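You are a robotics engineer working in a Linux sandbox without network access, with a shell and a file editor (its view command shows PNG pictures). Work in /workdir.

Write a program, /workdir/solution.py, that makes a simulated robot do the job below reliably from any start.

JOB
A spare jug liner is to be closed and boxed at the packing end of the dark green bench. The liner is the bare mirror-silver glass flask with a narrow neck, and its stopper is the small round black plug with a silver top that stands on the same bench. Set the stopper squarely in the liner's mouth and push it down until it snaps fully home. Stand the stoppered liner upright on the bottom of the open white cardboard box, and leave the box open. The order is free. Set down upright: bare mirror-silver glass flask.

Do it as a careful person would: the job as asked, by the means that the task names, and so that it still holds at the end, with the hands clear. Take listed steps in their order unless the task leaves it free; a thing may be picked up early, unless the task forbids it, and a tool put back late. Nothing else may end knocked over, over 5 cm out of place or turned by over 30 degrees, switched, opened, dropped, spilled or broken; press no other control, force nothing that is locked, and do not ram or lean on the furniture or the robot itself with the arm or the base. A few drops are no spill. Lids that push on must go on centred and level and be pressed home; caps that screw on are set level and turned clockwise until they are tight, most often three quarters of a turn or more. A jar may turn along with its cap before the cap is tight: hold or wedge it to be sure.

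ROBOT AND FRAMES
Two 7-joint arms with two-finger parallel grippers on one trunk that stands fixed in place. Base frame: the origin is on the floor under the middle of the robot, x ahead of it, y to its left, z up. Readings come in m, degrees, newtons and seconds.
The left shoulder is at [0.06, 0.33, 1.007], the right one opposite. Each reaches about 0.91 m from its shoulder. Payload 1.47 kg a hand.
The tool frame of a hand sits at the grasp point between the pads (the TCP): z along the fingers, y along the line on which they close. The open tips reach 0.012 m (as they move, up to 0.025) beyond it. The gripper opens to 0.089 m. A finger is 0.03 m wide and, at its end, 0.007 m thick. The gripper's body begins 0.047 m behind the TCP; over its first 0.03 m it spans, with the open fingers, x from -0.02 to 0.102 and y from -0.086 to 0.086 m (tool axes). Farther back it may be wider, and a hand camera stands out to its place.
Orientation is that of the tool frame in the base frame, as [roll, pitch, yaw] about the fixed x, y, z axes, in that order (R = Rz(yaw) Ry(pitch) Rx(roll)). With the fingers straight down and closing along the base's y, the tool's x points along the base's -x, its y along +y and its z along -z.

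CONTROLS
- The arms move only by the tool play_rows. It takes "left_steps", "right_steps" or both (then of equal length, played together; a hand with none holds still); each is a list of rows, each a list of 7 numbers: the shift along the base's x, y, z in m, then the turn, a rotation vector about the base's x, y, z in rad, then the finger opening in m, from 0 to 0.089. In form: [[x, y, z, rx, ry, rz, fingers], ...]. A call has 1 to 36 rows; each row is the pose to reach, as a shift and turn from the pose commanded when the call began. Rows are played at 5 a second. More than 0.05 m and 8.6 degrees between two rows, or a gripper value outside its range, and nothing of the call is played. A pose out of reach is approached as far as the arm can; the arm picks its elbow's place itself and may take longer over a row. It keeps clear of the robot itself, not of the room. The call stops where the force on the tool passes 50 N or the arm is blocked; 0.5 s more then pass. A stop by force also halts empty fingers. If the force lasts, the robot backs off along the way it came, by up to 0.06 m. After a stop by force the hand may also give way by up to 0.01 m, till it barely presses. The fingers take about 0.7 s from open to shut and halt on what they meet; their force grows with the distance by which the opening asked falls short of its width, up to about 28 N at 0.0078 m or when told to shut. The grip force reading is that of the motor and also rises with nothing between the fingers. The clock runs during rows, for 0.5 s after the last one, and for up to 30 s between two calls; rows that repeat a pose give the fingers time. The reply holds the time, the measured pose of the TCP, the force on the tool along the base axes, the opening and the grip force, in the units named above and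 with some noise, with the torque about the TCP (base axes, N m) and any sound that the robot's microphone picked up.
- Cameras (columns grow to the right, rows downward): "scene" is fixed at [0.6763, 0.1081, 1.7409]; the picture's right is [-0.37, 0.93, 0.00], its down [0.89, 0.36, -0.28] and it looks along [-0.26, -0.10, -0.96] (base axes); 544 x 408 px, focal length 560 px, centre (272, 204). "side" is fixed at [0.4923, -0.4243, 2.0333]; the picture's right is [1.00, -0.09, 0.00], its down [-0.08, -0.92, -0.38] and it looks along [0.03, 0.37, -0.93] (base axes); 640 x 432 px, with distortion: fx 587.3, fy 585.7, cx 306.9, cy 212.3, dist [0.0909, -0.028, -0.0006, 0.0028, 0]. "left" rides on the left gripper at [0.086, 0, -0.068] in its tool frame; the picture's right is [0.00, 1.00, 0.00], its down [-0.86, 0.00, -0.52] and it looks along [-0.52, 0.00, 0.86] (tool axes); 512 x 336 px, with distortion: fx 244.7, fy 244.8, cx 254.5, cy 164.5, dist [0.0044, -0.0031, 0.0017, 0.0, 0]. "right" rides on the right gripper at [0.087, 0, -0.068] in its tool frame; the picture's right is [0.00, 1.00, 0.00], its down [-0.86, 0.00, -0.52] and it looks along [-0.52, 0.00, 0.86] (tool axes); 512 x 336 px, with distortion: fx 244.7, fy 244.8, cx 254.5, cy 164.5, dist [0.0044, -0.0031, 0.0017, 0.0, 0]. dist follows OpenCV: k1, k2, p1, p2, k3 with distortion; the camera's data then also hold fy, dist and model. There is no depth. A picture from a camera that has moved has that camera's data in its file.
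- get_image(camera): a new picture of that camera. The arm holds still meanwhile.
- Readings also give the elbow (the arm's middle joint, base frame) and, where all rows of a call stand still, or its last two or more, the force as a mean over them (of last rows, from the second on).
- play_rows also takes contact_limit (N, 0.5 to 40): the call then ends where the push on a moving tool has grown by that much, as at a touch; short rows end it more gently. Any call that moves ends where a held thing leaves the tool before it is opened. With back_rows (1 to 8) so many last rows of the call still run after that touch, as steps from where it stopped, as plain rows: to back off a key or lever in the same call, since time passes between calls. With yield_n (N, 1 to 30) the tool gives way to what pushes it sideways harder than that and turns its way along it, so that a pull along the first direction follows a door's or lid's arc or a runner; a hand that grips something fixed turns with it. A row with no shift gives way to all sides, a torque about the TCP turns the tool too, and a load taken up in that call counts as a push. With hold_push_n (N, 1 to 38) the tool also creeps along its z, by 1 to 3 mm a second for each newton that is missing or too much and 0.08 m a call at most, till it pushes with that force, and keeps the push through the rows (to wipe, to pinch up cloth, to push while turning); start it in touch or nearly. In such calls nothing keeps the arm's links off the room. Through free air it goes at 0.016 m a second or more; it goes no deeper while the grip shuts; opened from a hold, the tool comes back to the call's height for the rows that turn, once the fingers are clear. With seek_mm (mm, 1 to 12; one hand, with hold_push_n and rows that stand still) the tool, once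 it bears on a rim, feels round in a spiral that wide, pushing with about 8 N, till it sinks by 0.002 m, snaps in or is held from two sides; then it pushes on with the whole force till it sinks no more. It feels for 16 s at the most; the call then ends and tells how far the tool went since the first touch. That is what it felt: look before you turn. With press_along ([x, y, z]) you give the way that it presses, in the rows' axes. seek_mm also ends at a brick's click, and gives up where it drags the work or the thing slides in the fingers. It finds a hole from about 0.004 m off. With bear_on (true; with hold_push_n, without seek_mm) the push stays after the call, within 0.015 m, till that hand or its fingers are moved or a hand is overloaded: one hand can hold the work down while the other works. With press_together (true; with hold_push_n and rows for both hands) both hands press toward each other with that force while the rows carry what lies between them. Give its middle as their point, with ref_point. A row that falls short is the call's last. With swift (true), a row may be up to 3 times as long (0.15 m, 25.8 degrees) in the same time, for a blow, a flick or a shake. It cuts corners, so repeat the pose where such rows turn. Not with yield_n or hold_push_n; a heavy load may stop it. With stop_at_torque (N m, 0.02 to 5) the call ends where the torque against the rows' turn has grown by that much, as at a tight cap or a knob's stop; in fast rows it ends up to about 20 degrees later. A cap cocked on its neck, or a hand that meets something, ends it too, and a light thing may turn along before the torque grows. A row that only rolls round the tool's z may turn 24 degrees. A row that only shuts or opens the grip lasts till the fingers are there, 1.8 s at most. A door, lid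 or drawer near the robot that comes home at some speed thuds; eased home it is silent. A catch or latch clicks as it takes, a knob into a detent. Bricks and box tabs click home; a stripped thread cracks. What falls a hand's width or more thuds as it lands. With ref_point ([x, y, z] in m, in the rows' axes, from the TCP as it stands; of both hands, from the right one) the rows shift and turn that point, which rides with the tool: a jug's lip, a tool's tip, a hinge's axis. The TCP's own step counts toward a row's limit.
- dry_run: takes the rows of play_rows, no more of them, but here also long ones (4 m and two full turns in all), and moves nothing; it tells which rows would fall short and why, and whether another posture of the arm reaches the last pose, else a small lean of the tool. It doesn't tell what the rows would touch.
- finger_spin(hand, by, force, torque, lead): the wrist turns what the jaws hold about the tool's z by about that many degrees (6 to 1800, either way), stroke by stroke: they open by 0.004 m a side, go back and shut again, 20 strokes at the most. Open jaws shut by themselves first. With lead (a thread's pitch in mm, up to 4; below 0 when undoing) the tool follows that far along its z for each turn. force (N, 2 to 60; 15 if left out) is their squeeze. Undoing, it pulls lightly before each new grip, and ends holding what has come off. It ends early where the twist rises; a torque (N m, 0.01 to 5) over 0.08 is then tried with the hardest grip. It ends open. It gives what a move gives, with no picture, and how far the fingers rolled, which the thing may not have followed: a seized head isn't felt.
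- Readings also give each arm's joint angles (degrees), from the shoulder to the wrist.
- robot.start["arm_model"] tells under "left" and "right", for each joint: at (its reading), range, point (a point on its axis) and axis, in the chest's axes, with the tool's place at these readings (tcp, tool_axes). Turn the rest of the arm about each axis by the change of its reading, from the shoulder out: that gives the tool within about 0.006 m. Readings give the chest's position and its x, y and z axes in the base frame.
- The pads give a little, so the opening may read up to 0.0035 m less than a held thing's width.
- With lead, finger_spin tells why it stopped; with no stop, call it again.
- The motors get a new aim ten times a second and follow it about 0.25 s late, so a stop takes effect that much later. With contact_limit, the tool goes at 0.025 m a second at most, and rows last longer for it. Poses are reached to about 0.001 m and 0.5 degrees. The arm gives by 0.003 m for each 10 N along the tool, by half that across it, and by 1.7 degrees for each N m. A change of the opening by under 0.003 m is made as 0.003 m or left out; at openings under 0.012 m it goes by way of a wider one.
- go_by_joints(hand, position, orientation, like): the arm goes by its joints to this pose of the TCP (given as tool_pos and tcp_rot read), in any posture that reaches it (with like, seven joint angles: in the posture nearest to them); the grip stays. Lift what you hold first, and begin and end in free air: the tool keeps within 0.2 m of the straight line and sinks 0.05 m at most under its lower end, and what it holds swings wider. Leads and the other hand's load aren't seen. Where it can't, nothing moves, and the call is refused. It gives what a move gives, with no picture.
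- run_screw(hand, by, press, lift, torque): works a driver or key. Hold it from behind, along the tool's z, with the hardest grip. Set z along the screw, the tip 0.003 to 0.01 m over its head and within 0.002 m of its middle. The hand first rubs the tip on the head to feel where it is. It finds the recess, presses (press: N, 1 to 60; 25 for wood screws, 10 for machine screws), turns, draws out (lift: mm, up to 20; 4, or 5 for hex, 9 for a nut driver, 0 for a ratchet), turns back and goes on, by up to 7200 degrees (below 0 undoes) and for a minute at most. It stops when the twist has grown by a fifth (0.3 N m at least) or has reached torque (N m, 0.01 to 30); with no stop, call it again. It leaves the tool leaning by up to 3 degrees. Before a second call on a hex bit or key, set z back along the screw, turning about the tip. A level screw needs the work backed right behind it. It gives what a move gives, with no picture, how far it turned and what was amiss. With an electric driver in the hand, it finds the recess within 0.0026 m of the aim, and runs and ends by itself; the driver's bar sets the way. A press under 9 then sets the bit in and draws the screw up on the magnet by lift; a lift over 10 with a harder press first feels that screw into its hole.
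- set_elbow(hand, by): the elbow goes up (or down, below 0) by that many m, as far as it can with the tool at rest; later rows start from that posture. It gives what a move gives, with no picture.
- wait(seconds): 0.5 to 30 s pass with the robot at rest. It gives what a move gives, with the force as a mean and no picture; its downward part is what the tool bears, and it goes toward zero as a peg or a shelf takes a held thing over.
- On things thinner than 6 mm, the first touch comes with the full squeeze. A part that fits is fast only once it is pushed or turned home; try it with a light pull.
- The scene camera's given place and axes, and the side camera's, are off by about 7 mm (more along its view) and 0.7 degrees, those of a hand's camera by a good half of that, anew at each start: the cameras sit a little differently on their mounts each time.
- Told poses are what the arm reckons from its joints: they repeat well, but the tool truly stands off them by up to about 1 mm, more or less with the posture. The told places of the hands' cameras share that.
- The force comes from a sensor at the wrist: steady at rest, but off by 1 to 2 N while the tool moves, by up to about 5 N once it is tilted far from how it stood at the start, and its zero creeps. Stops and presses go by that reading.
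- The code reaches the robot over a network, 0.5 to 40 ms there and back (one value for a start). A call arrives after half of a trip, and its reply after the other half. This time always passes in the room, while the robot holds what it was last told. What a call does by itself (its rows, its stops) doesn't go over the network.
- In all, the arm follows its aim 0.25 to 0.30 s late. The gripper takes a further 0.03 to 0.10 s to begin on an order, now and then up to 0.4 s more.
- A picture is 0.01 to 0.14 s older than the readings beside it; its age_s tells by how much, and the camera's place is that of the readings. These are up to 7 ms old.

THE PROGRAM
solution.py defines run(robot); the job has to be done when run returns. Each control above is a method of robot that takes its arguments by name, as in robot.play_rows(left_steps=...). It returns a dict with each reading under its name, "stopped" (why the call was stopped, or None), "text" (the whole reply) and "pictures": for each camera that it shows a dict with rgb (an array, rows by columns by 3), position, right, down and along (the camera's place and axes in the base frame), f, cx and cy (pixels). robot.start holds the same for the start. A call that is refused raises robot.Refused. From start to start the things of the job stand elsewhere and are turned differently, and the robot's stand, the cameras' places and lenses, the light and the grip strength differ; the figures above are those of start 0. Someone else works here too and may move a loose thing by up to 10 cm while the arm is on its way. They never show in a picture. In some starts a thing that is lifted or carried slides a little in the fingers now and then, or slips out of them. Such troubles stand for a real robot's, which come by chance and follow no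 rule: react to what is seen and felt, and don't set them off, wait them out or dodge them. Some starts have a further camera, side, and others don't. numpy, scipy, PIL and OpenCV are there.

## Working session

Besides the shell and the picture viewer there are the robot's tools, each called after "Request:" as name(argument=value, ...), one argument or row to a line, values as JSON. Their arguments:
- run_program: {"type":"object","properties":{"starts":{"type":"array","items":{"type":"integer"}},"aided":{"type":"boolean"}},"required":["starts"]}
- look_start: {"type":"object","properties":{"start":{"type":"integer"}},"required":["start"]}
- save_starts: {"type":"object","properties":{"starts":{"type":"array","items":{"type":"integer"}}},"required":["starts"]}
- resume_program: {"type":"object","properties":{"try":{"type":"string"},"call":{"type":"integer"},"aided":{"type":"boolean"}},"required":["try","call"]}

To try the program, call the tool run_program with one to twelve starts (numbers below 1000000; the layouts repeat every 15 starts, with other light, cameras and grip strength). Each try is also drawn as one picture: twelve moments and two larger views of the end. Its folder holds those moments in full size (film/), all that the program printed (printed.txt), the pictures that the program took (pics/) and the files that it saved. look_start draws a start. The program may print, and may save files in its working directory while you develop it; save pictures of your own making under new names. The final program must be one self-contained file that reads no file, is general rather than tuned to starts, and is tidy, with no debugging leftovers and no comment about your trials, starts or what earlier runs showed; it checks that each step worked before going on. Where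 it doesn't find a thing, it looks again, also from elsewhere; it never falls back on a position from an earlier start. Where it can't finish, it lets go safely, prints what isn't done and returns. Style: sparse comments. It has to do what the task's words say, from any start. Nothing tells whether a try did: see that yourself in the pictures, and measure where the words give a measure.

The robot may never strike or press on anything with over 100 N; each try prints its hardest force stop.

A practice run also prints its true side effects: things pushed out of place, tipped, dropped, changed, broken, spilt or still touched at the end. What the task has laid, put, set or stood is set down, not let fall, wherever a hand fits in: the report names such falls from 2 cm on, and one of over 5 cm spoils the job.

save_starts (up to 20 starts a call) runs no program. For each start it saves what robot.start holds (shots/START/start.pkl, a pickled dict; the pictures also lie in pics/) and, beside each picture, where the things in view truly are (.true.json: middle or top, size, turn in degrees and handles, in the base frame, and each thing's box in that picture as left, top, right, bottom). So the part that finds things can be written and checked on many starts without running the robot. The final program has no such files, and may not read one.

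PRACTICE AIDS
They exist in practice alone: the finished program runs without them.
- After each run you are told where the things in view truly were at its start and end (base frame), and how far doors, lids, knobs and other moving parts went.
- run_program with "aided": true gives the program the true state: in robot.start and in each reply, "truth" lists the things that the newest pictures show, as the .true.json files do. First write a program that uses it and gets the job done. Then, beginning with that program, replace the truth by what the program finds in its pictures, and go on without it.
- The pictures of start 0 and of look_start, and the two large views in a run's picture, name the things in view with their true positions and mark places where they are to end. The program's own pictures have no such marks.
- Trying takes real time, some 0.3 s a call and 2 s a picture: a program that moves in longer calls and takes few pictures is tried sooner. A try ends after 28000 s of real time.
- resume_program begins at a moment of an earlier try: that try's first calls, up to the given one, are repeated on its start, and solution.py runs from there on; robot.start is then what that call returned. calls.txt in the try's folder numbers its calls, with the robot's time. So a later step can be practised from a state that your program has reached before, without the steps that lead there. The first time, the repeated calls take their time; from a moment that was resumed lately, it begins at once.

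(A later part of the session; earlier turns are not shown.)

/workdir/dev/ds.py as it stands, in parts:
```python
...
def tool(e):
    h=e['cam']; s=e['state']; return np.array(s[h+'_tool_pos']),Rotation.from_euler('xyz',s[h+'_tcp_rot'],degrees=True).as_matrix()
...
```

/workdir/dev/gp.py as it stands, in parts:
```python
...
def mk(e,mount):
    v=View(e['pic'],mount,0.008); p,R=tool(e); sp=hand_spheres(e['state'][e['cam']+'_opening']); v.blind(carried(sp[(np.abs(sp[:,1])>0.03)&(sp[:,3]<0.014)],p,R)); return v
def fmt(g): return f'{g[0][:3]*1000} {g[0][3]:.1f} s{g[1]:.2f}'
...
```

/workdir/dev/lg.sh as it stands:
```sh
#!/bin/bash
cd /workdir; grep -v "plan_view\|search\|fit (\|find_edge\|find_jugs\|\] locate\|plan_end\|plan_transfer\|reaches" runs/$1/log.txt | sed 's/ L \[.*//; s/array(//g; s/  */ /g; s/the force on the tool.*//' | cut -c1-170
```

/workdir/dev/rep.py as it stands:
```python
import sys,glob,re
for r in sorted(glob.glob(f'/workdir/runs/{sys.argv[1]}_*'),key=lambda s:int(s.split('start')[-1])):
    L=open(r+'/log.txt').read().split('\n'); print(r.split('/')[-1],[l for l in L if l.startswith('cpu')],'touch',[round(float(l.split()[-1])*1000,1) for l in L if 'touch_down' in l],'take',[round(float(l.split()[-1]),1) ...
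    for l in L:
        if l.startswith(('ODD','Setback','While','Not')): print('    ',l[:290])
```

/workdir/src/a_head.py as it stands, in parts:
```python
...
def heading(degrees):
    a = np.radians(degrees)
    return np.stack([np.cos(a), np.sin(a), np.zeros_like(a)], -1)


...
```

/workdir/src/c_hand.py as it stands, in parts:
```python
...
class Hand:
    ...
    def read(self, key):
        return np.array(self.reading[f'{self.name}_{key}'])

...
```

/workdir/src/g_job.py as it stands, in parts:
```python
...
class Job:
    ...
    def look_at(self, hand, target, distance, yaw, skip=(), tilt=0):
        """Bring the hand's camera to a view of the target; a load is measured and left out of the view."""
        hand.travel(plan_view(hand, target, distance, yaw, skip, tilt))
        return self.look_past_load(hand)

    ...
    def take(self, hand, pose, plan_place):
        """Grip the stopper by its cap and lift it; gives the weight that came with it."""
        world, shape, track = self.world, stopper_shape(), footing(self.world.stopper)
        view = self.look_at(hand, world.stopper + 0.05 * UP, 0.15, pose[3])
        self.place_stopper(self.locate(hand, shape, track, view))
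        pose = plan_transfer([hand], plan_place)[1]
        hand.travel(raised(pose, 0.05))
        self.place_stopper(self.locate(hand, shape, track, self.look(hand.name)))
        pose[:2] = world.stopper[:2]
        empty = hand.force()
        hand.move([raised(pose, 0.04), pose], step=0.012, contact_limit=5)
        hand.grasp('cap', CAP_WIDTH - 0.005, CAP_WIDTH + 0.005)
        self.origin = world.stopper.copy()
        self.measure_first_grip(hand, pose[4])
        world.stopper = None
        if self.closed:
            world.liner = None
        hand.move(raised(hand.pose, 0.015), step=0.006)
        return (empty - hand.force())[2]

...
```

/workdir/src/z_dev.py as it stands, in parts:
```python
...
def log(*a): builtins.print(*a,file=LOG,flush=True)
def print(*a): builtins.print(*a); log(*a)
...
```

Request:
run_program(
  starts=[62,63,64,65,66,67,68,69,70,71,72,73],
  aided=true,
)

```text
start 62: the program ran to its end; ended at 179 s after 96 calls; force stops 0; side effects: none; picture: runs/040_start62/film.png
truly, at the start (base frame, m): bare glass liner middle [0.552, 0.036, 0.825], turned -81.0 degrees; gift box top [0.685, -0.228, 0.753], turned 160.0 degrees; jug box right flap middle [0.575, -0.189, 0.993], turned to 40.0 degrees (shut -90.0, open 40.0); jug box back flap middle [0.655, -0.312, 1.002], turned to 25.0 degrees (shut -90.0, open 35.0); jug box front flap middle [0.717, -0.139, 0.998], turned to 35.0 degrees (shut -90.0, open 35.0); jug box middle [0.685, -0.228, 0.859], turned 160.0 degrees; jug box left flap middle [0.795, -0.267, 0.993], turned to 40.0 degrees (shut -90.0, open 40.0); jug stopper middle [0.6, 0.24, 0.777], turned -90.0 degrees
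truly, at the end (base frame, m): bare glass liner middle [0.681, -0.23, 0.828], turned 147.0 degrees; jug box right flap middle [0.575, -0.189, 0.993], turned to 40.0 degrees (shut -90.0, open 40.0); jug box back flap middle [0.655, -0.312, 1.002], turned to 25.0 degrees (shut -90.0, open 35.0); jug stopper middle [0.681, -0.23, 0.919], turned 128.0 degrees
truly, parts that move: jug box right flap turns from -90 (shut) to 40 (open) degrees: 40 at the start, 40 to 40 on the way, 40 at the end; jug box back flap turns from -90 (shut) to 35 (open) degrees: 25 at the start, 25 to 25 on the way, 25 at the end; jug box front flap turns from -90 (shut) to 35 (open) degrees: 35 at the start, 35 to 35 on the way, 35 at the end; jug box left flap turns from -90 (shut) to 40 (open) degrees: 40 at the start, 40 to 40 on the way, 40 at the end
Done: the stoppered liner stands upright in the open box.

start 63: the program ran to its end; ended at 177 s after 94 calls; force stops 0; side effects: none; picture: runs/040_start63/film.png
truly, at the start (base frame, m): bare glass liner middle [0.576, 0.051, 0.825], turned -152.0 degrees; gift box top [0.596, -0.22, 0.753], turned -74.0 degrees; jug box front flap middle [0.505, -0.246, 0.998], turned to 35.0 degrees (shut -90.0, open 35.0); jug box left flap middle [0.564, -0.108, 0.993], turned to 40.0 degrees (shut -90.0, open 40.0); jug box back flap middle [0.681, -0.196, 1.002], turned to 25.0 degrees (shut -90.0, open 35.0); jug box right flap middle [0.628, -0.332, 0.993], turned to 40.0 degrees (shut -90.0, open 40.0); jug box middle [0.596, -0.22, 0.859], turned -74.0 degrees; jug stopper middle [0.6, 0.19, 0.777], turned -90.0 degrees
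truly, at the end (base frame, m): bare glass liner middle [0.593, -0.223, 0.828], turned 139.0 degrees; jug box front flap middle [0.505, -0.246, 0.998], turned to 35.0 degrees (shut -90.0, open 35.0); jug box right flap middle [0.628, -0.332, 0.993], turned to 40.0 degrees (shut -90.0, open 40.0); jug box left flap middle [0.564, -0.108, 0.993], turned to 40.0 degrees (shut -90.0, open 40.0); jug stopper middle [0.593, -0.223, 0.919], turned -142.0 degrees; jug box back flap middle [0.681, -0.196, 1.002], turned to 25.0 degrees (shut -90.0, open 35.0); jug box middle [0.596, -0.22, 0.859], turned -74.0 degrees
truly, parts that move: jug box front flap turns from -90 (shut) to 35 (open) degrees: 35 at the start, 35 to 35 on the way, 35 at the end; jug box left flap turns from -90 (shut) to 40 (open) degrees: 40 at the start, 40 to 40 on the way, 40 at the end; jug box back flap turns from -90 (shut) to 35 (open) degrees: 25 at the start, 25 to 25 on the way, 25 at the end; jug box right flap turns from -90 (shut) to 40 (open) degrees: 40 at the start, 40 to 40 on the way, 40 at the end
Done: the stoppered liner stands upright in the open box.

start 64: the simulator could not run this start; take another

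start 65: the program ran to its end; ended at 175 s after 95 calls; force stops 0; side effects: none; picture: runs/040_start65/film.png
truly, at the start (base frame, m): bare glass liner middle [0.511, -0.023, 0.825], turned -88.0 degrees; gift box top [0.549, -0.223, 0.753], turned -61.0 degrees; jug box front flap middle [0.466, -0.268, 0.998], turned to 35.0 degrees (shut -90.0, open 35.0); jug box left flap middle [0.493, -0.121, 0.993], turned to 40.0 degrees (shut -90.0, open 40.0); jug box back flap middle [0.627, -0.18, 1.002], turned to 25.0 degrees (shut -90.0, open 35.0); jug stopper middle [0.55, 0.14, 0.777], turned -90.0 degrees; jug box right flap middle [0.605, -0.325, 0.993], turned to 40.0 degrees (shut -90.0, open 40.0); silicone seal ring middle [0.698, 0.281, 0.922], turned -127.0 degrees; jug box middle [0.549, -0.223, 0.859], turned -61.0 degrees; vacuum jug middle [0.693, 0.266, 0.852], turned 70.0 degrees; silicone seal ring middle [0.649, 0.428, 0.923], turned 50.0 degrees; vacuum jug's liner middle [0.698, 0.281, 0.844], turned -127.0 degrees; vacuum jug middle [0.658, 0.415, 0.852], turned 125.0 degrees; vacuum jug's liner middle [0.649, 0.428, 0.845], turned 50.0 degrees; leak test card middle [0.68, 0.1, 0.75], turned -93.0 degrees; packing paper middle [0.614, 0.39, 0.75], its own corners [[0.464, 0.57, 0.75], [0.464, 0.21, 0.75], [0.764, 0.21, 0.75], [0.764, 0.57, 0.75]], 100% lying open
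truly, at the end (base frame, m): bare glass liner middle [0.546, -0.223, 0.828], turned -170.0 degrees; jug box front flap middle [0.466, -0.268, 0.998], turned to 35.0 degrees (shut -90.0, open 35.0); jug box left flap middle [0.493, -0.121, 0.993], turned to 40.0 degrees (shut -90.0, open 40.0); jug box right flap middle [0.605, -0.325, 0.993], turned to 40.0 degrees (shut -90.0, open 40.0); jug stopper middle [0.546, -0.223, 0.919], turned 176.0 degrees; jug box back flap middle [0.627, -0.18, 1.002], turned to 25.0 degrees (shut -90.0, open 35.0); jug box middle [0.549, -0.223, 0.859], turned -61.0 degrees; silicone seal ring middle [0.649, 0.428, 0.923], turned 50.0 degrees; silicone seal ring middle [0.698, 0.281, 0.922], turned -127.0 degrees; vacuum jug middle [0.658, 0.415, 0.852], turned 125.0 degrees
truly, parts that move: jug box front flap turns from -90 (shut) to 35 (open) degrees: 35 at the start, 35 to 35 on the way, 35 at the end; jug box left flap turns from -90 (shut) to 40 (open) degrees: 40 at the start, 40 to 40 on the way, 40 at the end; jug box back flap turns from -90 (shut) to 35 (open) degrees: 25 at the start, 25 to 25 on the way, 25 at the end; jug box right flap turns from -90 (shut) to 40 (open) degrees: 40 at the start, 40 to 40 on the way, 40 at the end
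Done: the stoppered liner stands upright in the open box.

start 66: the program ran to its end; ended at 176 s after 93 calls; force stops 0; side effects: none; picture: runs/040_start66/film.png
truly, at the start (base frame, m): bare glass liner middle [0.6, 0.027, 0.825], turned -144.0 degrees; gift box top [0.619, -0.216, 0.753], turned -67.0 degrees; jug box front flap middle [0.533, -0.254, 0.998], turned to 35.0 degrees (shut -90.0, open 35.0); jug box left flap middle [0.572, -0.109, 0.993], turned to 40.0 degrees (shut -90.0, open 40.0); jug stopper middle [0.55, 0.24, 0.777], turned -90.0 degrees; jug box back flap middle [0.7, -0.181, 1.002], turned to 25.0 degrees (shut -90.0, open 35.0); jug box middle [0.619, -0.216, 0.859], turned -67.0 degrees; jug box right flap middle [0.665, -0.323, 0.993], turned to 40.0 degrees (shut -90.0, open 40.0); silicone seal ring middle [0.698, 0.381, 0.922], turned -127.0 degrees; vacuum jug middle [0.693, 0.366, 0.852], turned 70.0 degrees; vacuum jug's liner middle [0.698, 0.381, 0.844], turned -127.0 degrees; leak test card middle [0.68, 0.2, 0.75], turned -93.0 degrees; silicone seal ring middle [0.649, 0.528, 0.923], turned 50.0 degrees
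truly, at the end (base frame, m): bare glass liner middle [0.62, -0.218, 0.828], turned -136.0 degrees; jug box front flap middle [0.533, -0.254, 0.998], turned to 35.0 degrees (shut -90.0, open 35.0); jug box left flap middle [0.572, -0.109, 0.993], turned to 40.0 degrees (shut -90.0, open 40.0); jug box right flap middle [0.665, -0.323, 0.993], turned to 40.0 degrees (shut -90.0, open 40.0); jug stopper middle [0.62, -0.218, 0.919], turned -56.0 degrees; jug box back flap middle [0.7, -0.181, 1.002], turned to 25.0 degrees (shut -90.0, open 35.0); silicone seal ring middle [0.698, 0.381, 0.922], turned -127.0 degrees; jug box middle [0.619, -0.216, 0.859], turned -67.0 degrees; silicone seal ring middle [0.649, 0.528, 0.923], turned 50.0 degrees
truly, parts that move: jug box front flap turns from -90 (shut) to 35 (open) degrees: 35 at the start, 35 to 35 on the way, 35 at the end; jug box left flap turns from -90 (shut) to 40 (open) degrees: 40 at the start, 40 to 40 on the way, 40 at the end; jug box back flap turns from -90 (shut) to 35 (open) degrees: 25 at the start, 25 to 25 on the way, 25 at the end; jug box right flap turns from -90 (shut) to 40 (open) degrees: 40 at the start, 40 to 40 on the way, 40 at the end
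Done: the stoppered liner stands upright in the open box.

start 67: the program ran to its end; ended at 174 s after 95 calls; force stops 0; side effects: none; picture: runs/040_start67/film.png
truly, at the start (base frame, m): bare glass liner middle [0.608, -0.06, 0.825], turned 50.0 degrees; gift box top [0.597, -0.315, 0.753], turned -14.0 degrees; jug box left flap middle [0.484, -0.287, 0.993], turned to 40.0 degrees (shut -90.0, open 40.0); jug box back flap middle [0.619, -0.229, 1.002], turned to 25.0 degrees (shut -90.0, open 35.0); jug box front flap middle [0.574, -0.406, 0.998], turned to 35.0 degrees (shut -90.0, open 35.0); jug box middle [0.597, -0.315, 0.859], turned -14.0 degrees; jug stopper middle [0.6, 0.14, 0.777], turned -90.0 degrees; jug box right flap middle [0.71, -0.344, 0.993], turned to 40.0 degrees (shut -90.0, open 40.0)
truly, at the end (base frame, m): bare glass liner middle [0.597, -0.315, 0.828], turned 40.0 degrees; jug box left flap middle [0.484, -0.287, 0.993], turned to 40.0 degrees (shut -90.0, open 40.0); jug box front flap middle [0.574, -0.406, 0.998], turned to 35.0 degrees (shut -90.0, open 35.0); jug box back flap middle [0.619, -0.229, 1.002], turned to 25.0 degrees (shut -90.0, open 35.0); jug stopper middle [0.597, -0.315, 0.919], turned -116.0 degrees; jug box middle [0.597, -0.315, 0.859], turned -14.0 degrees; jug box right flap middle [0.71, -0.344, 0.993], turned to 40.0 degrees (shut -90.0, open 40.0); silicone seal ring middle [0.699, 0.428, 0.923], turned 50.0 degrees
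truly, parts that move: jug box left flap turns from -90 (shut) to 40 (open) degrees: 40 at the start, 40 to 40 on the way, 40 at the end; jug box back flap turns from -90 (shut) to 35 (open) degrees: 25 at the start, 25 to 25 on the way, 25 at the end; jug box front flap turns from -90 (shut) to 35 (open) degrees: 35 at the start, 35 to 35 on the way, 35 at the end; jug box right flap turns from -90 (shut) to 40 (open) degrees: 40 at the start, 40 to 40 on the way, 40 at the end
Done: the stoppered liner stands upright in the open box.

start 68: the program ran to its end; ended at 175 s after 94 calls; force stops 0; side effects: none; picture: runs/040_start68/film.png
truly, at the start (base frame, m): bare glass liner middle [0.583, 0.077, 0.825], turned 167.0 degrees; gift box top [0.729, -0.223, 0.753], turned 99.0 degrees; jug box back flap middle [0.641, -0.237, 1.002], turned to 25.0 degrees (shut -90.0, open 35.0); jug box right flap middle [0.711, -0.108, 0.993], turned to 40.0 degrees (shut -90.0, open 40.0); jug box middle [0.729, -0.223, 0.859], turned 99.0 degrees; jug box left flap middle [0.747, -0.338, 0.993], turned to 40.0 degrees (shut -90.0, open 40.0); jug stopper middle [0.6, 0.24, 0.777], turned -90.0 degrees; jug box front flap middle [0.822, -0.208, 0.998], turned to 35.0 degrees (shut -90.0, open 35.0); silicone seal ring middle [0.748, 0.381, 0.922], turned -127.0 degrees; vacuum jug middle [0.743, 0.366, 0.852], turned 70.0 degrees
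truly, at the end (base frame, m): bare glass liner middle [0.729, -0.22, 0.828], turned 33.0 degrees; jug box back flap middle [0.641, -0.237, 1.002], turned to 25.0 degrees (shut -90.0, open 35.0); jug box left flap middle [0.747, -0.338, 0.993], turned to 40.0 degrees (shut -90.0, open 40.0)
truly, parts that move: jug box back flap turns from -90 (shut) to 35 (open) degrees: 25 at the start, 25 to 25 on the way, 25 at the end; jug box right flap turns from -90 (shut) to 40 (open) degrees: 40 at the start, 40 to 40 on the way, 40 at the end; jug box left flap turns from -90 (shut) to 40 (open) degrees: 40 at the start, 40 to 40 on the way, 40 at the end; jug box front flap turns from -90 (shut) to 35 (open) degrees: 35 at the start, 35 to 35 on the way, 35 at the end
Done: the stoppered liner stands upright in the open box.

start 69: the program ran to its end; ended at 181 s after 94 calls; force stops 0; side effects: none; picture: runs/040_start69/film.png
truly, at the start (base frame, m): bare glass liner middle [0.553, 0.019, 0.825], turned -6.0 degrees; gift box top [0.675, -0.176, 0.753], turned -72.0 degrees; jug box front flap middle [0.585, -0.205, 0.998], turned to 35.0 degrees (shut -90.0, open 35.0); jug box left flap middle [0.639, -0.065, 0.993], turned to 40.0 degrees (shut -90.0, open 40.0); jug stopper middle [0.6, 0.24, 0.777], turned -90.0 degrees; silicone seal ring middle [0.748, 0.381, 0.922], turned -127.0 degrees; jug box right flap middle [0.711, -0.287, 0.993], turned to 40.0 degrees (shut -90.0, open 40.0); jug box back flap middle [0.759, -0.149, 1.002], turned to 25.0 degrees (shut -90.0, open 35.0); vacuum jug middle [0.743, 0.366, 0.852], turned 70.0 degrees; jug box middle [0.675, -0.176, 0.859], turned -72.0 degrees; vacuum jug's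 liner middle [0.748, 0.381, 0.844], turned -127.0 degrees; silicone seal ring middle [0.699, 0.528, 0.923], turned 50.0 degrees
truly, at the end (base frame, m): bare glass liner middle [0.676, -0.174, 0.828], turned 93.0 degrees; gift box top [0.675, -0.176, 0.753], turned -72.0 degrees; jug box front flap middle [0.585, -0.205, 0.998], turned to 35.0 degrees (shut -90.0, open 35.0); jug box right flap middle [0.711, -0.287, 0.993], turned to 40.0 degrees (shut -90.0, open 40.0); jug box left flap middle [0.639, -0.065, 0.993], turned to 40.0 degrees (shut -90.0, open 40.0); jug stopper middle [0.676, -0.174, 0.919], turned 37.0 degrees
truly, parts that move: jug box front flap turns from -90 (shut) to 35 (open) degrees: 35 at the start, 35 to 35 on the way, 35 at the end; jug box left flap turns from -90 (shut) to 40 (open) degrees: 40 at the start, 40 to 40 on the way, 40 at the end; jug box right flap turns from -90 (shut) to 40 (open) degrees: 40 at the start, 40 to 40 on the way, 40 at the end; jug box back flap turns from -90 (shut) to 35 (open) degrees: 25 at the start, 25 to 25 on the way, 25 at the end
Done: the stoppered liner stands upright in the open box.

start 70: the program ran to its end; ended at 166 s after 91 calls; force stops 0; side effects: none; picture: runs/040_start70/film.png
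truly, at the start (base frame, m): bare glass liner middle [0.592, 0.069, 0.825], turned -108.0 degrees; gift box top [0.702, -0.226, 0.753], turned -22.0 degrees; jug box left flap middle [0.594, -0.183, 0.993], turned to 40.0 degrees (shut -90.0, open 40.0); jug stopper middle [0.6, 0.24, 0.777], turned -90.0 degrees; jug box front flap middle [0.667, -0.314, 0.998], turned to 35.0 degrees (shut -90.0, open 35.0); jug box back flap middle [0.735, -0.144, 1.002], turned to 25.0 degrees (shut -90.0, open 35.0); silicone seal ring middle [0.748, 0.381, 0.922], turned -127.0 degrees; vacuum jug middle [0.743, 0.366, 0.852], turned 70.0 degrees; leak test card middle [0.73, 0.2, 0.75], turned -93.0 degrees; vacuum jug's liner middle [0.748, 0.381, 0.844], turned -127.0 degrees; jug box middle [0.702, -0.226, 0.859], turned -22.0 degrees; silicone seal ring middle [0.699, 0.528, 0.923], turned 50.0 degrees
truly, at the end (base frame, m): bare glass liner middle [0.699, -0.224, 0.828], turned 179.0 degrees; gift box top [0.702, -0.226, 0.753], turned -22.0 degrees; jug box left flap middle [0.594, -0.183, 0.993], turned to 40.0 degrees (shut -90.0, open 40.0); jug box front flap middle [0.667, -0.314, 0.998], turned to 35.0 degrees (shut -90.0, open 35.0); jug stopper middle [0.699, -0.224, 0.919], turned -179.0 degrees
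truly, parts that move: jug box left flap turns from -90 (shut) to 40 (open) degrees: 40 at the start, 40 to 40 on the way, 40 at the end; jug box front flap turns from -90 (shut) to 35 (open) degrees: 35 at the start, 35 to 35 on the way, 35 at the end; jug box back flap turns from -90 (shut) to 35 (open) degrees: 25 at the start, 25 to 25 on the way, 25 at the end; jug box right flap turns from -90 (shut) to 40 (open) degrees: 40 at the start, 40 to 40 on the way, 40 at the end
Done: the stoppered liner stands upright in the open box.

start 71: the program ran to its end; ended at 176 s after 95 calls; force stops 0; side effects: none; picture: runs/040_start71/film.png
truly, at the start (base frame, m): bare glass liner middle [0.546, -0.02, 0.825], turned 167.0 degrees; gift box top [0.646, -0.279, 0.753], turned 81.0 degrees; jug box back flap middle [0.558, -0.265, 1.002], turned to 25.0 degrees (shut -90.0, open 35.0); jug box right flap middle [0.665, -0.164, 0.993], turned to 40.0 degrees (shut -90.0, open 40.0); jug box left flap middle [0.627, -0.394, 0.993], turned to 40.0 degrees (shut -90.0, open 40.0); jug box middle [0.646, -0.279, 0.859], turned 81.0 degrees; jug stopper middle [0.6, 0.19, 0.777], turned -90.0 degrees; jug box front flap middle [0.739, -0.294, 0.998], turned to 35.0 degrees (shut -90.0, open 35.0)
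truly, at the end (base frame, m): bare glass liner middle [0.643, -0.28, 0.828], turned 34.0 degrees; gift box top [0.646, -0.279, 0.753], turned 81.0 degrees; jug box back flap middle [0.558, -0.265, 1.002], turned to 25.0 degrees (shut -90.0, open 35.0); jug box left flap middle [0.627, -0.394, 0.993], turned to 40.0 degrees (shut -90.0, open 40.0); jug stopper middle [0.643, -0.28, 0.919], turned 131.0 degrees; jug box right flap middle [0.665, -0.164, 0.993], turned to 40.0 degrees (shut -90.0, open 40.0); jug box front flap middle [0.739, -0.294, 0.998], turned to 35.0 degrees (shut -90.0, open 35.0); jug box middle [0.646, -0.279, 0.859], turned 81.0 degrees
truly, parts that move: jug box back flap turns from -90 (shut) to 35 (open) degrees: 25 at the start, 25 to 25 on the way, 25 at the end; jug box right flap turns from -90 (shut) to 40 (open) degrees: 40 at the start, 40 to 40 on the way, 40 at the end; jug box left flap turns from -90 (shut) to 40 (open) degrees: 40 at the start, 40 to 40 on the way, 40 at the end; jug box front flap turns from -90 (shut) to 35 (open) degrees: 35 at the start, 35 to 35 on the way, 35 at the end
Done: the stoppered liner stands upright in the open box.

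start 72: the program ran to its end; ended at 222 s after 135 calls; force stops 0; side effects: none; picture: runs/040_start72/film.png
truly, at the start (base frame, m): bare glass liner middle [0.564, 0.005, 0.825], turned 118.0 degrees; gift box top [0.617, -0.202, 0.753], turned 161.0 degrees; jug box right flap middle [0.507, -0.165, 0.993], turned to 40.0 degrees (shut -90.0, open 40.0); jug box back flap middle [0.588, -0.286, 1.002], turned to 25.0 degrees (shut -90.0, open 35.0); jug box front flap middle [0.647, -0.113, 0.998], turned to 35.0 degrees (shut -90.0, open 35.0); jug box middle [0.617, -0.202, 0.859], turned 161.0 degrees; jug box left flap middle [0.727, -0.24, 0.993], turned to 40.0 degrees (shut -90.0, open 40.0); jug stopper middle [0.6, 0.14, 0.777], turned -90.0 degrees
truly, at the end (base frame, m): bare glass liner middle [0.616, -0.202, 0.828], turned -174.0 degrees; jug box right flap middle [0.507, -0.165, 0.993], turned to 40.0 degrees (shut -90.0, open 40.0); jug box back flap middle [0.588, -0.286, 1.002], turned to 25.0 degrees (shut -90.0, open 35.0); jug stopper middle [0.616, -0.202, 0.919], turned 11.0 degrees; jug box front flap middle [0.647, -0.113, 0.998], turned to 35.0 degrees (shut -90.0, open 35.0); jug box left flap middle [0.727, -0.24, 0.993], turned to 40.0 degrees (shut -90.0, open 40.0); jug box middle [0.617, -0.202, 0.859], turned 161.0 degrees; silicone seal ring middle [0.699, 0.428, 0.923], turned 50.0 degrees
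truly, parts that move: jug box right flap turns from -90 (shut) to 40 (open) degrees: 40 at the start, 40 to 40 on the way, 40 at the end; jug box back flap turns from -90 (shut) to 35 (open) degrees: 25 at the start, 25 to 25 on the way, 25 at the end; jug box front flap turns from -90 (shut) to 35 (open) degrees: 35 at the start, 35 to 35 on the way, 35 at the end; jug box left flap turns from -90 (shut) to 40 (open) degrees: 40 at the start, 40 to 40 on the way, 40 at the end
Done: the stoppered liner stands upright in the open box.

start 73: the program ran to its end; ended at 154 s after 84 calls; force stops 0; side effects: none; picture: runs/040_start73/film.png
truly, at the start (base frame, m): bare glass liner middle [0.6, -0.054, 0.825], turned -125.0 degrees; gift box top [0.598, -0.309, 0.753], turned -133.0 degrees; jug box front flap middle [0.529, -0.244, 0.998], turned to 35.0 degrees (shut -90.0, open 35.0); jug box right flap middle [0.518, -0.394, 0.993], turned to 40.0 degrees (shut -90.0, open 40.0); jug stopper middle [0.55, 0.14, 0.777], turned -90.0 degrees; jug box left flap middle [0.678, -0.224, 0.993], turned to 40.0 degrees (shut -90.0, open 40.0); jug box back flap middle [0.663, -0.37, 1.002], turned to 25.0 degrees (shut -90.0, open 35.0); silicone seal ring middle [0.698, 0.281, 0.922], turned -127.0 degrees; jug box middle [0.598, -0.309, 0.859], turned -133.0 degrees; vacuum jug middle [0.693, 0.266, 0.852], turned 70.0 degrees; leak test card middle [0.68, 0.1, 0.75], turned -93.0 degrees; vacuum jug's liner middle [0.698, 0.281, 0.844], turned -127.0 degrees
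truly, at the end (base frame, m): bare glass liner middle [0.599, -0.311, 0.828], turned -165.0 degrees; gift box top [0.598, -0.309, 0.753], turned -133.0 degrees; jug box right flap middle [0.518, -0.394, 0.993], turned to 40.0 degrees (shut -90.0, open 40.0); jug box front flap middle [0.529, -0.244, 0.998], turned to 35.0 degrees (shut -90.0, open 35.0); jug stopper middle [0.599, -0.311, 0.919], turned -147.0 degrees; jug box back flap middle [0.663, -0.37, 1.002], turned to 25.0 degrees (shut -90.0, open 35.0); jug box left flap middle [0.678, -0.224, 0.993], turned to 40.0 degrees (shut -90.0, open 40.0); silicone seal ring middle [0.649, 0.428, 0.923], turned 50.0 degrees; jug box middle [0.598, -0.309, 0.859], turned -133.0 degrees; silicone seal ring middle [0.698, 0.281, 0.922], turned -127.0 degrees; vacuum jug middle [0.658, 0.415, 0.852], turned 125.0 degrees
truly, parts that move: jug box front flap turns from -90 (shut) to 35 (open) degrees: 35 at the start, 35 to 35 on the way, 35 at the end; jug box right flap turns from -90 (shut) to 40 (open) degrees: 40 at the start, 40 to 40 on the way, 40 at the end; jug box left flap turns from -90 (shut) to 40 (open) degrees: 40 at the start, 40 to 40 on the way, 40 at the end; jug box back flap turns from -90 (shut) to 35 (open) degrees: 25 at the start, 25 to 25 on the way, 25 at the end
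Done: the stoppered liner stands upright in the open box.
```

```bash
cd /workdir; python dev/rep.py 040 2>&1 | cut -c1-200; python - <<'E'
import glob,re
for r in sorted(glob.glob('/workdir/runs/040_*')):
    try: L=open(r+'/log.txt').read().split('\n')
    except: continue
    rim=[]
    for a,b in zip(L,L[1:]):
        if 'measure_grip' in a and "fit ('Round" in b and b.count(',')==4: rim.append(b.split()[-1][:-1])
    g=[l for l in L if 'measure_grip' in l]
    print(r[-2:],'rim',rim,'last grips',[re.sub(' +',' ',x.split('grip')[1]) for x in g[-2:]])
E
```

```text
040_start62 ['cpu 21.306591527'] touch [11.7, 13.0] take [0.5, 3.1] press ['True'] free ['l30', 'l30', 'l30', 'r18', 'r17', 'r17'] minsup 0.25 [0.57, 0.76, 0.8]
040_start63 ['cpu 22.424897522'] touch [11.6, 16.9] take [0.5, 3.0] press ['True'] free ['l30', 'l26', 'l30', 'r19', 'r17', 'r17'] minsup 0.31 [0.48, 0.76, 0.73]
     ODD 40 71.3 jug stopper [0.599, 0.19, 0.792] [0.588, 0.063, 0.98] tilt 0 yaw -90.0 -77.0 L [0.5998, 0.1897, 0.811] [0.5877, 0.0629, 1.0045] R [0.3297, -0.3296, 1.1503] [0.3297, -0.3297, 1.1503] [
040_start65 ['cpu 22.422419266'] touch [23.4, 12.2, 12.6] take [0.1, 2.8] press ['True'] free ['r26', 'r26', 'r26', 'r12', 'r14', 'r13'] minsup 0.26 [0.59, 0.71, 0.69]
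     ODD 43 75.9 jug stopper [0.501, -0.015, 0.987] [0.512, -0.024, 0.951] tilt 1 yaw -95.0 -102.0 L [0.3298, 0.3299, 1.1501] [0.3298, 0.33, 1.1502] R [0.5029, -0.0161, 1.0052] [0.5123, -0.024, 0.973]
040_start66 ['cpu 20.180486937'] touch [10.9, 13.4] take [0.5, 2.8] press ['True'] free ['l26', 'l24', 'l24', 'r16', 'r13', 'r13'] minsup 0.47 [0.5, 0.79, 0.78]
040_start67 ['cpu 20.032104078'] touch [11.3, 12.9] take [0.4, 2.9] press ['True'] free ['l29', 'l29', 'l28', 'r15', 'r15', 'r15'] minsup 0.46 [0.6, 0.7, 0.84]
040_start68 ['cpu 20.568548132'] touch [10.5, 12.4] take [0.6, 2.9] press ['True'] free ['l30', 'l26', 'l30', 'r16', 'r19', 'r19'] minsup 0.59 [0.49, 0.7, 0.64]
040_start69 ['cpu 20.269465135'] touch [10.0, 12.4] take [0.4, 2.9] press ['True'] free ['l25', 'l26', 'l26', 'r18', 'r15', 'r15'] minsup 0.58 [0.64, 0.77, 0.67]
040_start70 ['cpu 20.339047124'] touch [11.7, 12.9] take [0.5, 2.9] press ['True'] free ['l30', 'l30', 'l30', 'r16', 'r14', 'r14'] minsup 0.44 [0.25, 0.73, 0.68]
040_start71 ['cpu 19.995671722'] touch [11.5, 12.7] take [0.6, 3.0] press ['True'] free ['l30', 'l30', 'l30', 'r18', 'r14', 'r14'] minsup 0.67 [0.54, 0.82, 0.61]
040_start72 ['cpu 23.877056111'] touch [21.7, 22.0, 21.6, 21.6, 21.1, 22.0, 21.9, 22.8, 21.6, 22.3, 14.3, 12.5] take [0.8, 2.9] press ['True'] free ['l24', 'l27', 'l27', 'r18', 'r20', 'r20'] minsup 0.
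040_start73 ['cpu 21.5340155'] touch [11.1, 12.3] take [0.1, 2.8] press ['True'] free ['r29', 'r29', 'r30', 'r16', 'r18', 'r18'] minsup 0.32 [0.65, 0.62, 0.69]
62 rim ['0.89', '0.82'] last grips [' [ 0.0001 0.0001 -0.0015 -9.8504]', ' [-0.0018 0.0008 0.0005 -6.5577]']
63 rim ['0.77', '0.91'] last grips [' [ -0.0036 -0. 0.0061 -10. ]', ' [-0.004 -0.0003 0.0049 -7.8217]']
65 rim ['0.8', '0.62'] last grips [' [ 0.0004 -0.0009 -0.0001 -10.4512]', ' [ 0.0001 -0.001 0.0002 -10.1316]']
66 rim ['0.81', '0.85'] last grips [' [-0.0007 -0.0004 0.001 -9.6993]', ' [-0.0008 -0.0003 0.0011 -9.6992]']
67 rim ['0.9', '0.92'] last grips [' [-0.0002 0.0006 0.0005 -9.7971]', ' [-0. 0.0007 0.0007 -9.797 ]']
68 rim ['0.92', '0.95'] last grips [' [ 0.0003 0.0002 0.0007 -9.8726]', ' [ 0. 0.0004 0.0009 -9.8726]']
69 rim ['0.9', '0.75'] last grips [' [-0.0003 -0.0001 0. -9.8199]', ' [-0.0007 -0.0002 0.0002 -9.8199]']
70 rim ['0.8', '0.82'] last grips [' [ -0.0009 0.0002 0.0007 -18.1312]', ' [ -0.0009 0. 0.0009 -18.1311]']
71 rim ['0.91', '0.86'] last grips [' [-0.0003 -0.0004 0.0004 -9.9506]', ' [-0.0004 -0.0007 0.0007 -9.9506]']
72 rim ['0.86', '0.0'] last grips [' [-0.0014 -0.0003 -0.0007 -9.9728]', ' [-0.0014 -0.0003 -0.0007 -9.9727]']
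73 rim ['0.78', '0.76'] last grips [' [-0.0004 -0.0001 -0.0003 -9.8258]', ' [-0.0004 -0.0001 -0.0002 -9.847 ]']
```

```bash
cd /workdir; awk '/\] take 0/{f=1} f' runs/040_start72/log.txt | sed 's/ L \[.*R \[/ R [/; s/array(//g; s/  */ /g; s/the force on the tool.*//' | grep -v "call \|plan_view" | cut -c1-150 | awk '/fit \(.Round/{n++; if(n>3){skip++; next}} !/fit \(.Round/{n=0} {print}' | head -44; python - <<'E'
import pickle,numpy as np
from scipy.spatial.transform import Rotation
P=pickle.load(open('/workdir/runs/040_start72/pics.pkl','rb'))
for i,e in enumerate(P):
    if 'enter_mouth' in e['tag'] or 'close_liner/look_at' in e['tag']:
        t=e['truth']['jug stopper']; print(i,e['n'],t['centre'],t['tilt'],t['foot_top_z'],e['truth']['bare glass liner']['centre'],e['state']['left_tool_pos'],e['state']['left_tcp_rot'])
E
```

```text
[37] take 0.75
[37] plan_end [ 0.5639 0.0046 0.888 47.1521 -18.0275]
[39] fit ('Round', [ 0.0007, -0.0003, -0.0017, -18.0275]), 0.48)
[39] fit ('Round', [ 0.0003, -0.0002, -0.0042, -31.6483]), 0.58)
[39] fit ('Round', [ 0.0003, -0.0002, -0.0037, -29.4928]), 0.61)
[39] measure_grip [ -0.0001 -0. 0.0013 -17.8718]
[39] fit ('Round', [0.5633, 0.0043, 0.7519]), 0.86)
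[39] locate ([0.5637, 0.0046, 0.7502]), [ 0.0008, -0.0024, -0.0047, 0.0015, 0.0004, -0.0027]))
[39] plan_end [ 0.5637 0.0046 0.8882 47.1418 -17.8718]
[41] fit ('Round', [ -0.0001, -0.0003, 0.0007, -17.8717]), 0.68)
[41] measure_grip [ -0.0001 -0.0003 0.0007 -17.8717]
[41] fit ('Round', [0.5637, 0.0046, 0.7502]), 0.0)
[43] fit ('Round', [ 0.0003, -0.0003, -0.002 , -17.8717]), 0.53)
[43] fit ('Round', [ -0.0013, -0.0004, -0.0027, -31.0315]), 0.53)
[43] measure_grip [ -0.0003 -0.0002 -0.0007 -14.8573]
[46] touch_down 0.021703322053946428
[47] fit ('Round', [ 0.0001, -0.0001, -0.0009, -14.8573]), 0.62)
[47] measure_grip [ 0.0001 -0.0001 -0.0009 -14.8573]
[50] touch_down 0.022041617186532192
[51] fit ('Round', [ -0.0006, 0.0001, -0.0005, -14.8573]), 0.65)
[51] measure_grip [ -0.0006 0.0001 -0.0005 -14.8573]
[54] touch_down 0.021556512896715452
[55] fit ('Round', [ 0.0002, 0.0001, -0.0008, -14.8573]), 0.66)
[55] measure_grip [ 0.0002 0.0001 -0.0008 -14.8573]
[58] touch_down 0.021579685069679
[59] fit ('Round', [ 0.0001, 0.0001, -0.0008, -14.8573]), 0.66)
[59] measure_grip [ 0.0001 0.0001 -0.0008 -14.8573]
[62] touch_down 0.021055226725610332
[63] fit ('Round', [ -0.0002, 0.0001, -0.0006, -14.8573]), 0.65)
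[63] measure_grip [ -0.0002 0.0001 -0.0006 -14.8573]
[66] touch_down 0.021983986276329803
[67] fit ('Round', [ -0.0001, 0.0002, -0.0008, -14.8573]), 0.62)
[67] measure_grip [ -0.0001 0.0002 -0.0008 -14.8573]
[70] touch_down 0.021916842603222242
[71] fit ('Round', [ -0. , 0. , -0.0005, -14.8574]), 0.6)
[71] measure_grip [ -0. 0. -0.0005 -14.8574]
[74] touch_down 0.022822150695256394
[75] fit ('Round', [ -0. , 0. , -0.001 , -14.8574]), 0.64)
[75] measure_grip [ -0. 0. -0.001 -14.8574]
[78] touch_down 0.02158958909139863
[79] fit ('Round', [ -0.0004, -0.0001, -0.0006, -14.8574]), 0.61)
[79] measure_grip [ -0.0004 -0.0001 -0.0006 -14.8574]
[82] touch_down 0.022252342566959293
[83] fit ('Round', [ 0.0002, 0. , -0.0007, -14.8574]), 0.66)
12 39 [0.581, 0.021, 0.986] 18 [0.947, 1.025] [0.564, 0.005, 0.825] [0.5763, 0.0162, 1.0034] [179.8, -0.1, -138.0]
13 41 [0.565, 0.005, 0.955] 0 [0.927, 0.982] [0.564, 0.005, 0.825] [0.564, 0.0046, 0.9733] [179.9, -18.0, -133.0]
14 43 [0.564, 0.006, 0.936] 0 [0.909, 0.964] [0.564, 0.005, 0.825] [0.5639, 0.0051, 0.9548] [179.9, -18.0, -133.0]
15 47 [0.565, 0.006, 0.928] 3 [0.898, 0.958] [0.564, 0.005, 0.826] [0.5643, 0.0048, 0.9466] [179.8, -14.6, -132.5]
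16 51 [0.564, 0.008, 0.929] 3 [0.899, 0.958] [0.564, 0.005, 0.826] [0.5629, 0.0067, 0.9471] [179.5, -15.1, -132.9]
17 55 [0.566, 0.005, 0.928] 3 [0.898, 0.958] [0.564, 0.005, 0.826] [0.5649, 0.0032, 0.9463] [-179.8, -14.9, -133.0]
18 59 [0.564, 0.006, 0.928] 3 [0.898, 0.958] [0.564, 0.005, 0.825] [0.5624, 0.0045, 0.9466] [179.7, -14.7, -132.9]
19 63 [0.565, 0.005, 0.928] 3 [0.898, 0.957] [0.564, 0.005, 0.826] [0.5634, 0.0036, 0.9461] [-179.8, -14.9, -133.0]
20 67 [0.566, 0.007, 0.928] 3 [0.898, 0.958] [0.564, 0.005, 0.826] [0.565, 0.0056, 0.9468] [179.7, -14.7, -132.9]
21 71 [0.567, 0.006, 0.929] 3 [0.899, 0.958] [0.564, 0.005, 0.825] [0.5659, 0.0041, 0.9469] [-179.8, -14.9, -133.0]
22 75 [0.563, 0.008, 0.929] 3 [0.899, 0.959] [0.564, 0.005, 0.826] [0.5616, 0.0063, 0.9475] [-179.9, -14.9, -132.5]
23 79 [0.562, 0.005, 0.928] 3 [0.899, 0.958] [0.564, 0.005, 0.825] [0.5612, 0.0036, 0.9468] [-179.9, -15.0, -133.0]
24 83 [0.565, 0.009, 0.929] 3 [0.899, 0.958] [0.564, 0.005, 0.826] [0.5639, 0.0072, 0.947] [-179.9, -15.0, -132.5]
```

```bash
cd /workdir/dev; cat > gds.py <<'E'
from lie4 import *
import re,os
D=[]
for r in sorted(glob.glob('/workdir/runs/040_*')+glob.glob('/workdir/runs/031_*')+glob.glob('/workdir/runs/027_*')+glob.glob('/workdir/runs/026_*')):
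    if not os.path.exists(r+'/pics.pkl'): continue
    P=pickle.load(open(r+'/pics.pkl','rb')); L=open(r+'/log.txt').read().split('\n')
    loc={int(l[1:l.index(']')]):np.array([float(x) for x in re.findall(r'-?\d+\.\d*(?:e-?\d+)?',l.split('array')[2])]) for l in L if '] locate (' in l}
    cam={e['n']:e['cam'] for e in P}; t0=None; seq=[]
    for e in P:
        if e['cam'] not in('left','right'): continue
        if 'measure_first_grip' in e['tag']:
            p,R=tool(e); a=R[:,1]; yaw=np.degrees(np.arctan2(-a[0],a[1])); t0=np.degrees(np.arctan2(R[:,2]@heading(yaw),-R[2,2])); seq=[]; D.append((r.split('/')[-1],t0,seq)); continue
        if t0 is None or abs(e['state'][e['cam']+'_opening']-0.069)>0.004 or 'look_past_load' not in e['tag']: continue
        ns=[n for n in loc if cam.get(n)==e['cam']]; m=loc[min(ns,key=lambda n:abs(n-e['n']))]
        p,R=tool(e); a=R[:,1]; yaw=np.degrees(np.arctan2(-a[0],a[1])); tt=np.degrees(np.arctan2(R[:,2]@heading(yaw),-R[2,2]))
        T=e['truth']['jug stopper']; lean=abs(R[2,1])>0.03
        c=R.T@(np.array(T['centre'])-p)
        tg=min((tt+T['tilt'],tt-T['tilt']),key=lambda x:abs(x-t0))
        seq.append(dict(pic=e['pic'],state=e['state'],cam=e['cam'],mount=m,n=e['n'],tt=tt,tilt=T['tilt'],tg=tg,c=c,lean=lean))
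pickle.dump(D,open('gds.pkl','wb')); print(len(D),sum(len(d[2]) for d in D))
for name,t0,seq in D:
    if any(abs(s['tg']-t0)>1.6 and not s['lean'] for s in seq): print(name,round(t0),[(round(s['tg']),round(s['tt']),s['tilt']) for s in seq if not s['lean']][:6])
E
python gds.py
```

```text
0 0
```

```bash
cd /workdir/dev; python -c "
import pickle
for r in ('040_start62','031_start50'):
  P=pickle.load(open('/workdir/runs/'+r+'/pics.pkl','rb')); print([e['tag'] for e in P][9:])"
```

```text
['take/look_at', 'work/close_liner', 'close_liner/take', 'work/close_liner/look_at', 'close_liner/enter_mouth', 'close_liner/enter_mouth', 'prepare/walk_round/look_at', 'prepare/walk_round/look_at', 'prepare/walk_round/look_at', 'prepare/inspect_box/look_at', 'take/look_at', 'work/box_liner', 'box_liner/take', 'run/work/box_liner', 'run/work/box_liner', 'run/run/work']
['take/look_at', 'work/close_liner', 'close_liner/take', 'work/close_liner/look_at', 'work/close_liner/enter_mouth', 'work/close_liner/enter_mouth', 'prepare/inspect_box/look_at', 'take/look_at', 'work/box_liner', 'box_liner/take', 'run/work/box_liner', 'run/run/work']
```

```bash
cd /workdir/dev; python - <<'E'
s=open('gds.py').read()
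s=s.replace("if 'measure_first_grip' in e['tag']:","if e['tag'].endswith('/take') and e['state'][e['cam']+'_opening']<0.075:").replace(" or 'look_past_load' not in e['tag']","")
open('gds.py','w').write(s)
E
python gds.py
```

```text
72 165
026_start20 10 [(8, 0, 8), (8, 7, 1), (8, 7, 1)]
027_start39 -18 [(-16, 0, 16), (-16, -15, 1), (-16, -15, 1)]
031_start58 -10 [(-12, -10, 2)]
```

```bash
cd /workdir; ls; wc -l src/*; cat build.sh
```

```text
build.sh
dev
old
pics
runs
shots
solution.py
src
start0
   83 src/a_head.py
  132 src/b_world.py
  302 src/c_hand.py
  184 src/d_plan.py
  261 src/e_see.py
  149 src/f_find.py
  470 src/g_job.py
  150 src/z_aided.py
   73 src/z_dev.py
   13 src/z_exp.py
   14 src/z_flip.py
  146 src/z_tol.py
 1977 total
#!/bin/bash
cd /workdir; cat src/a_head.py src/b_world.py src/c_hand.py src/d_plan.py src/e_see.py src/f_find.py src/g_job.py "$@" > solution.py; python -c "import ast;ast.parse(open('solution.py').read())"; wc -l solution.py
```

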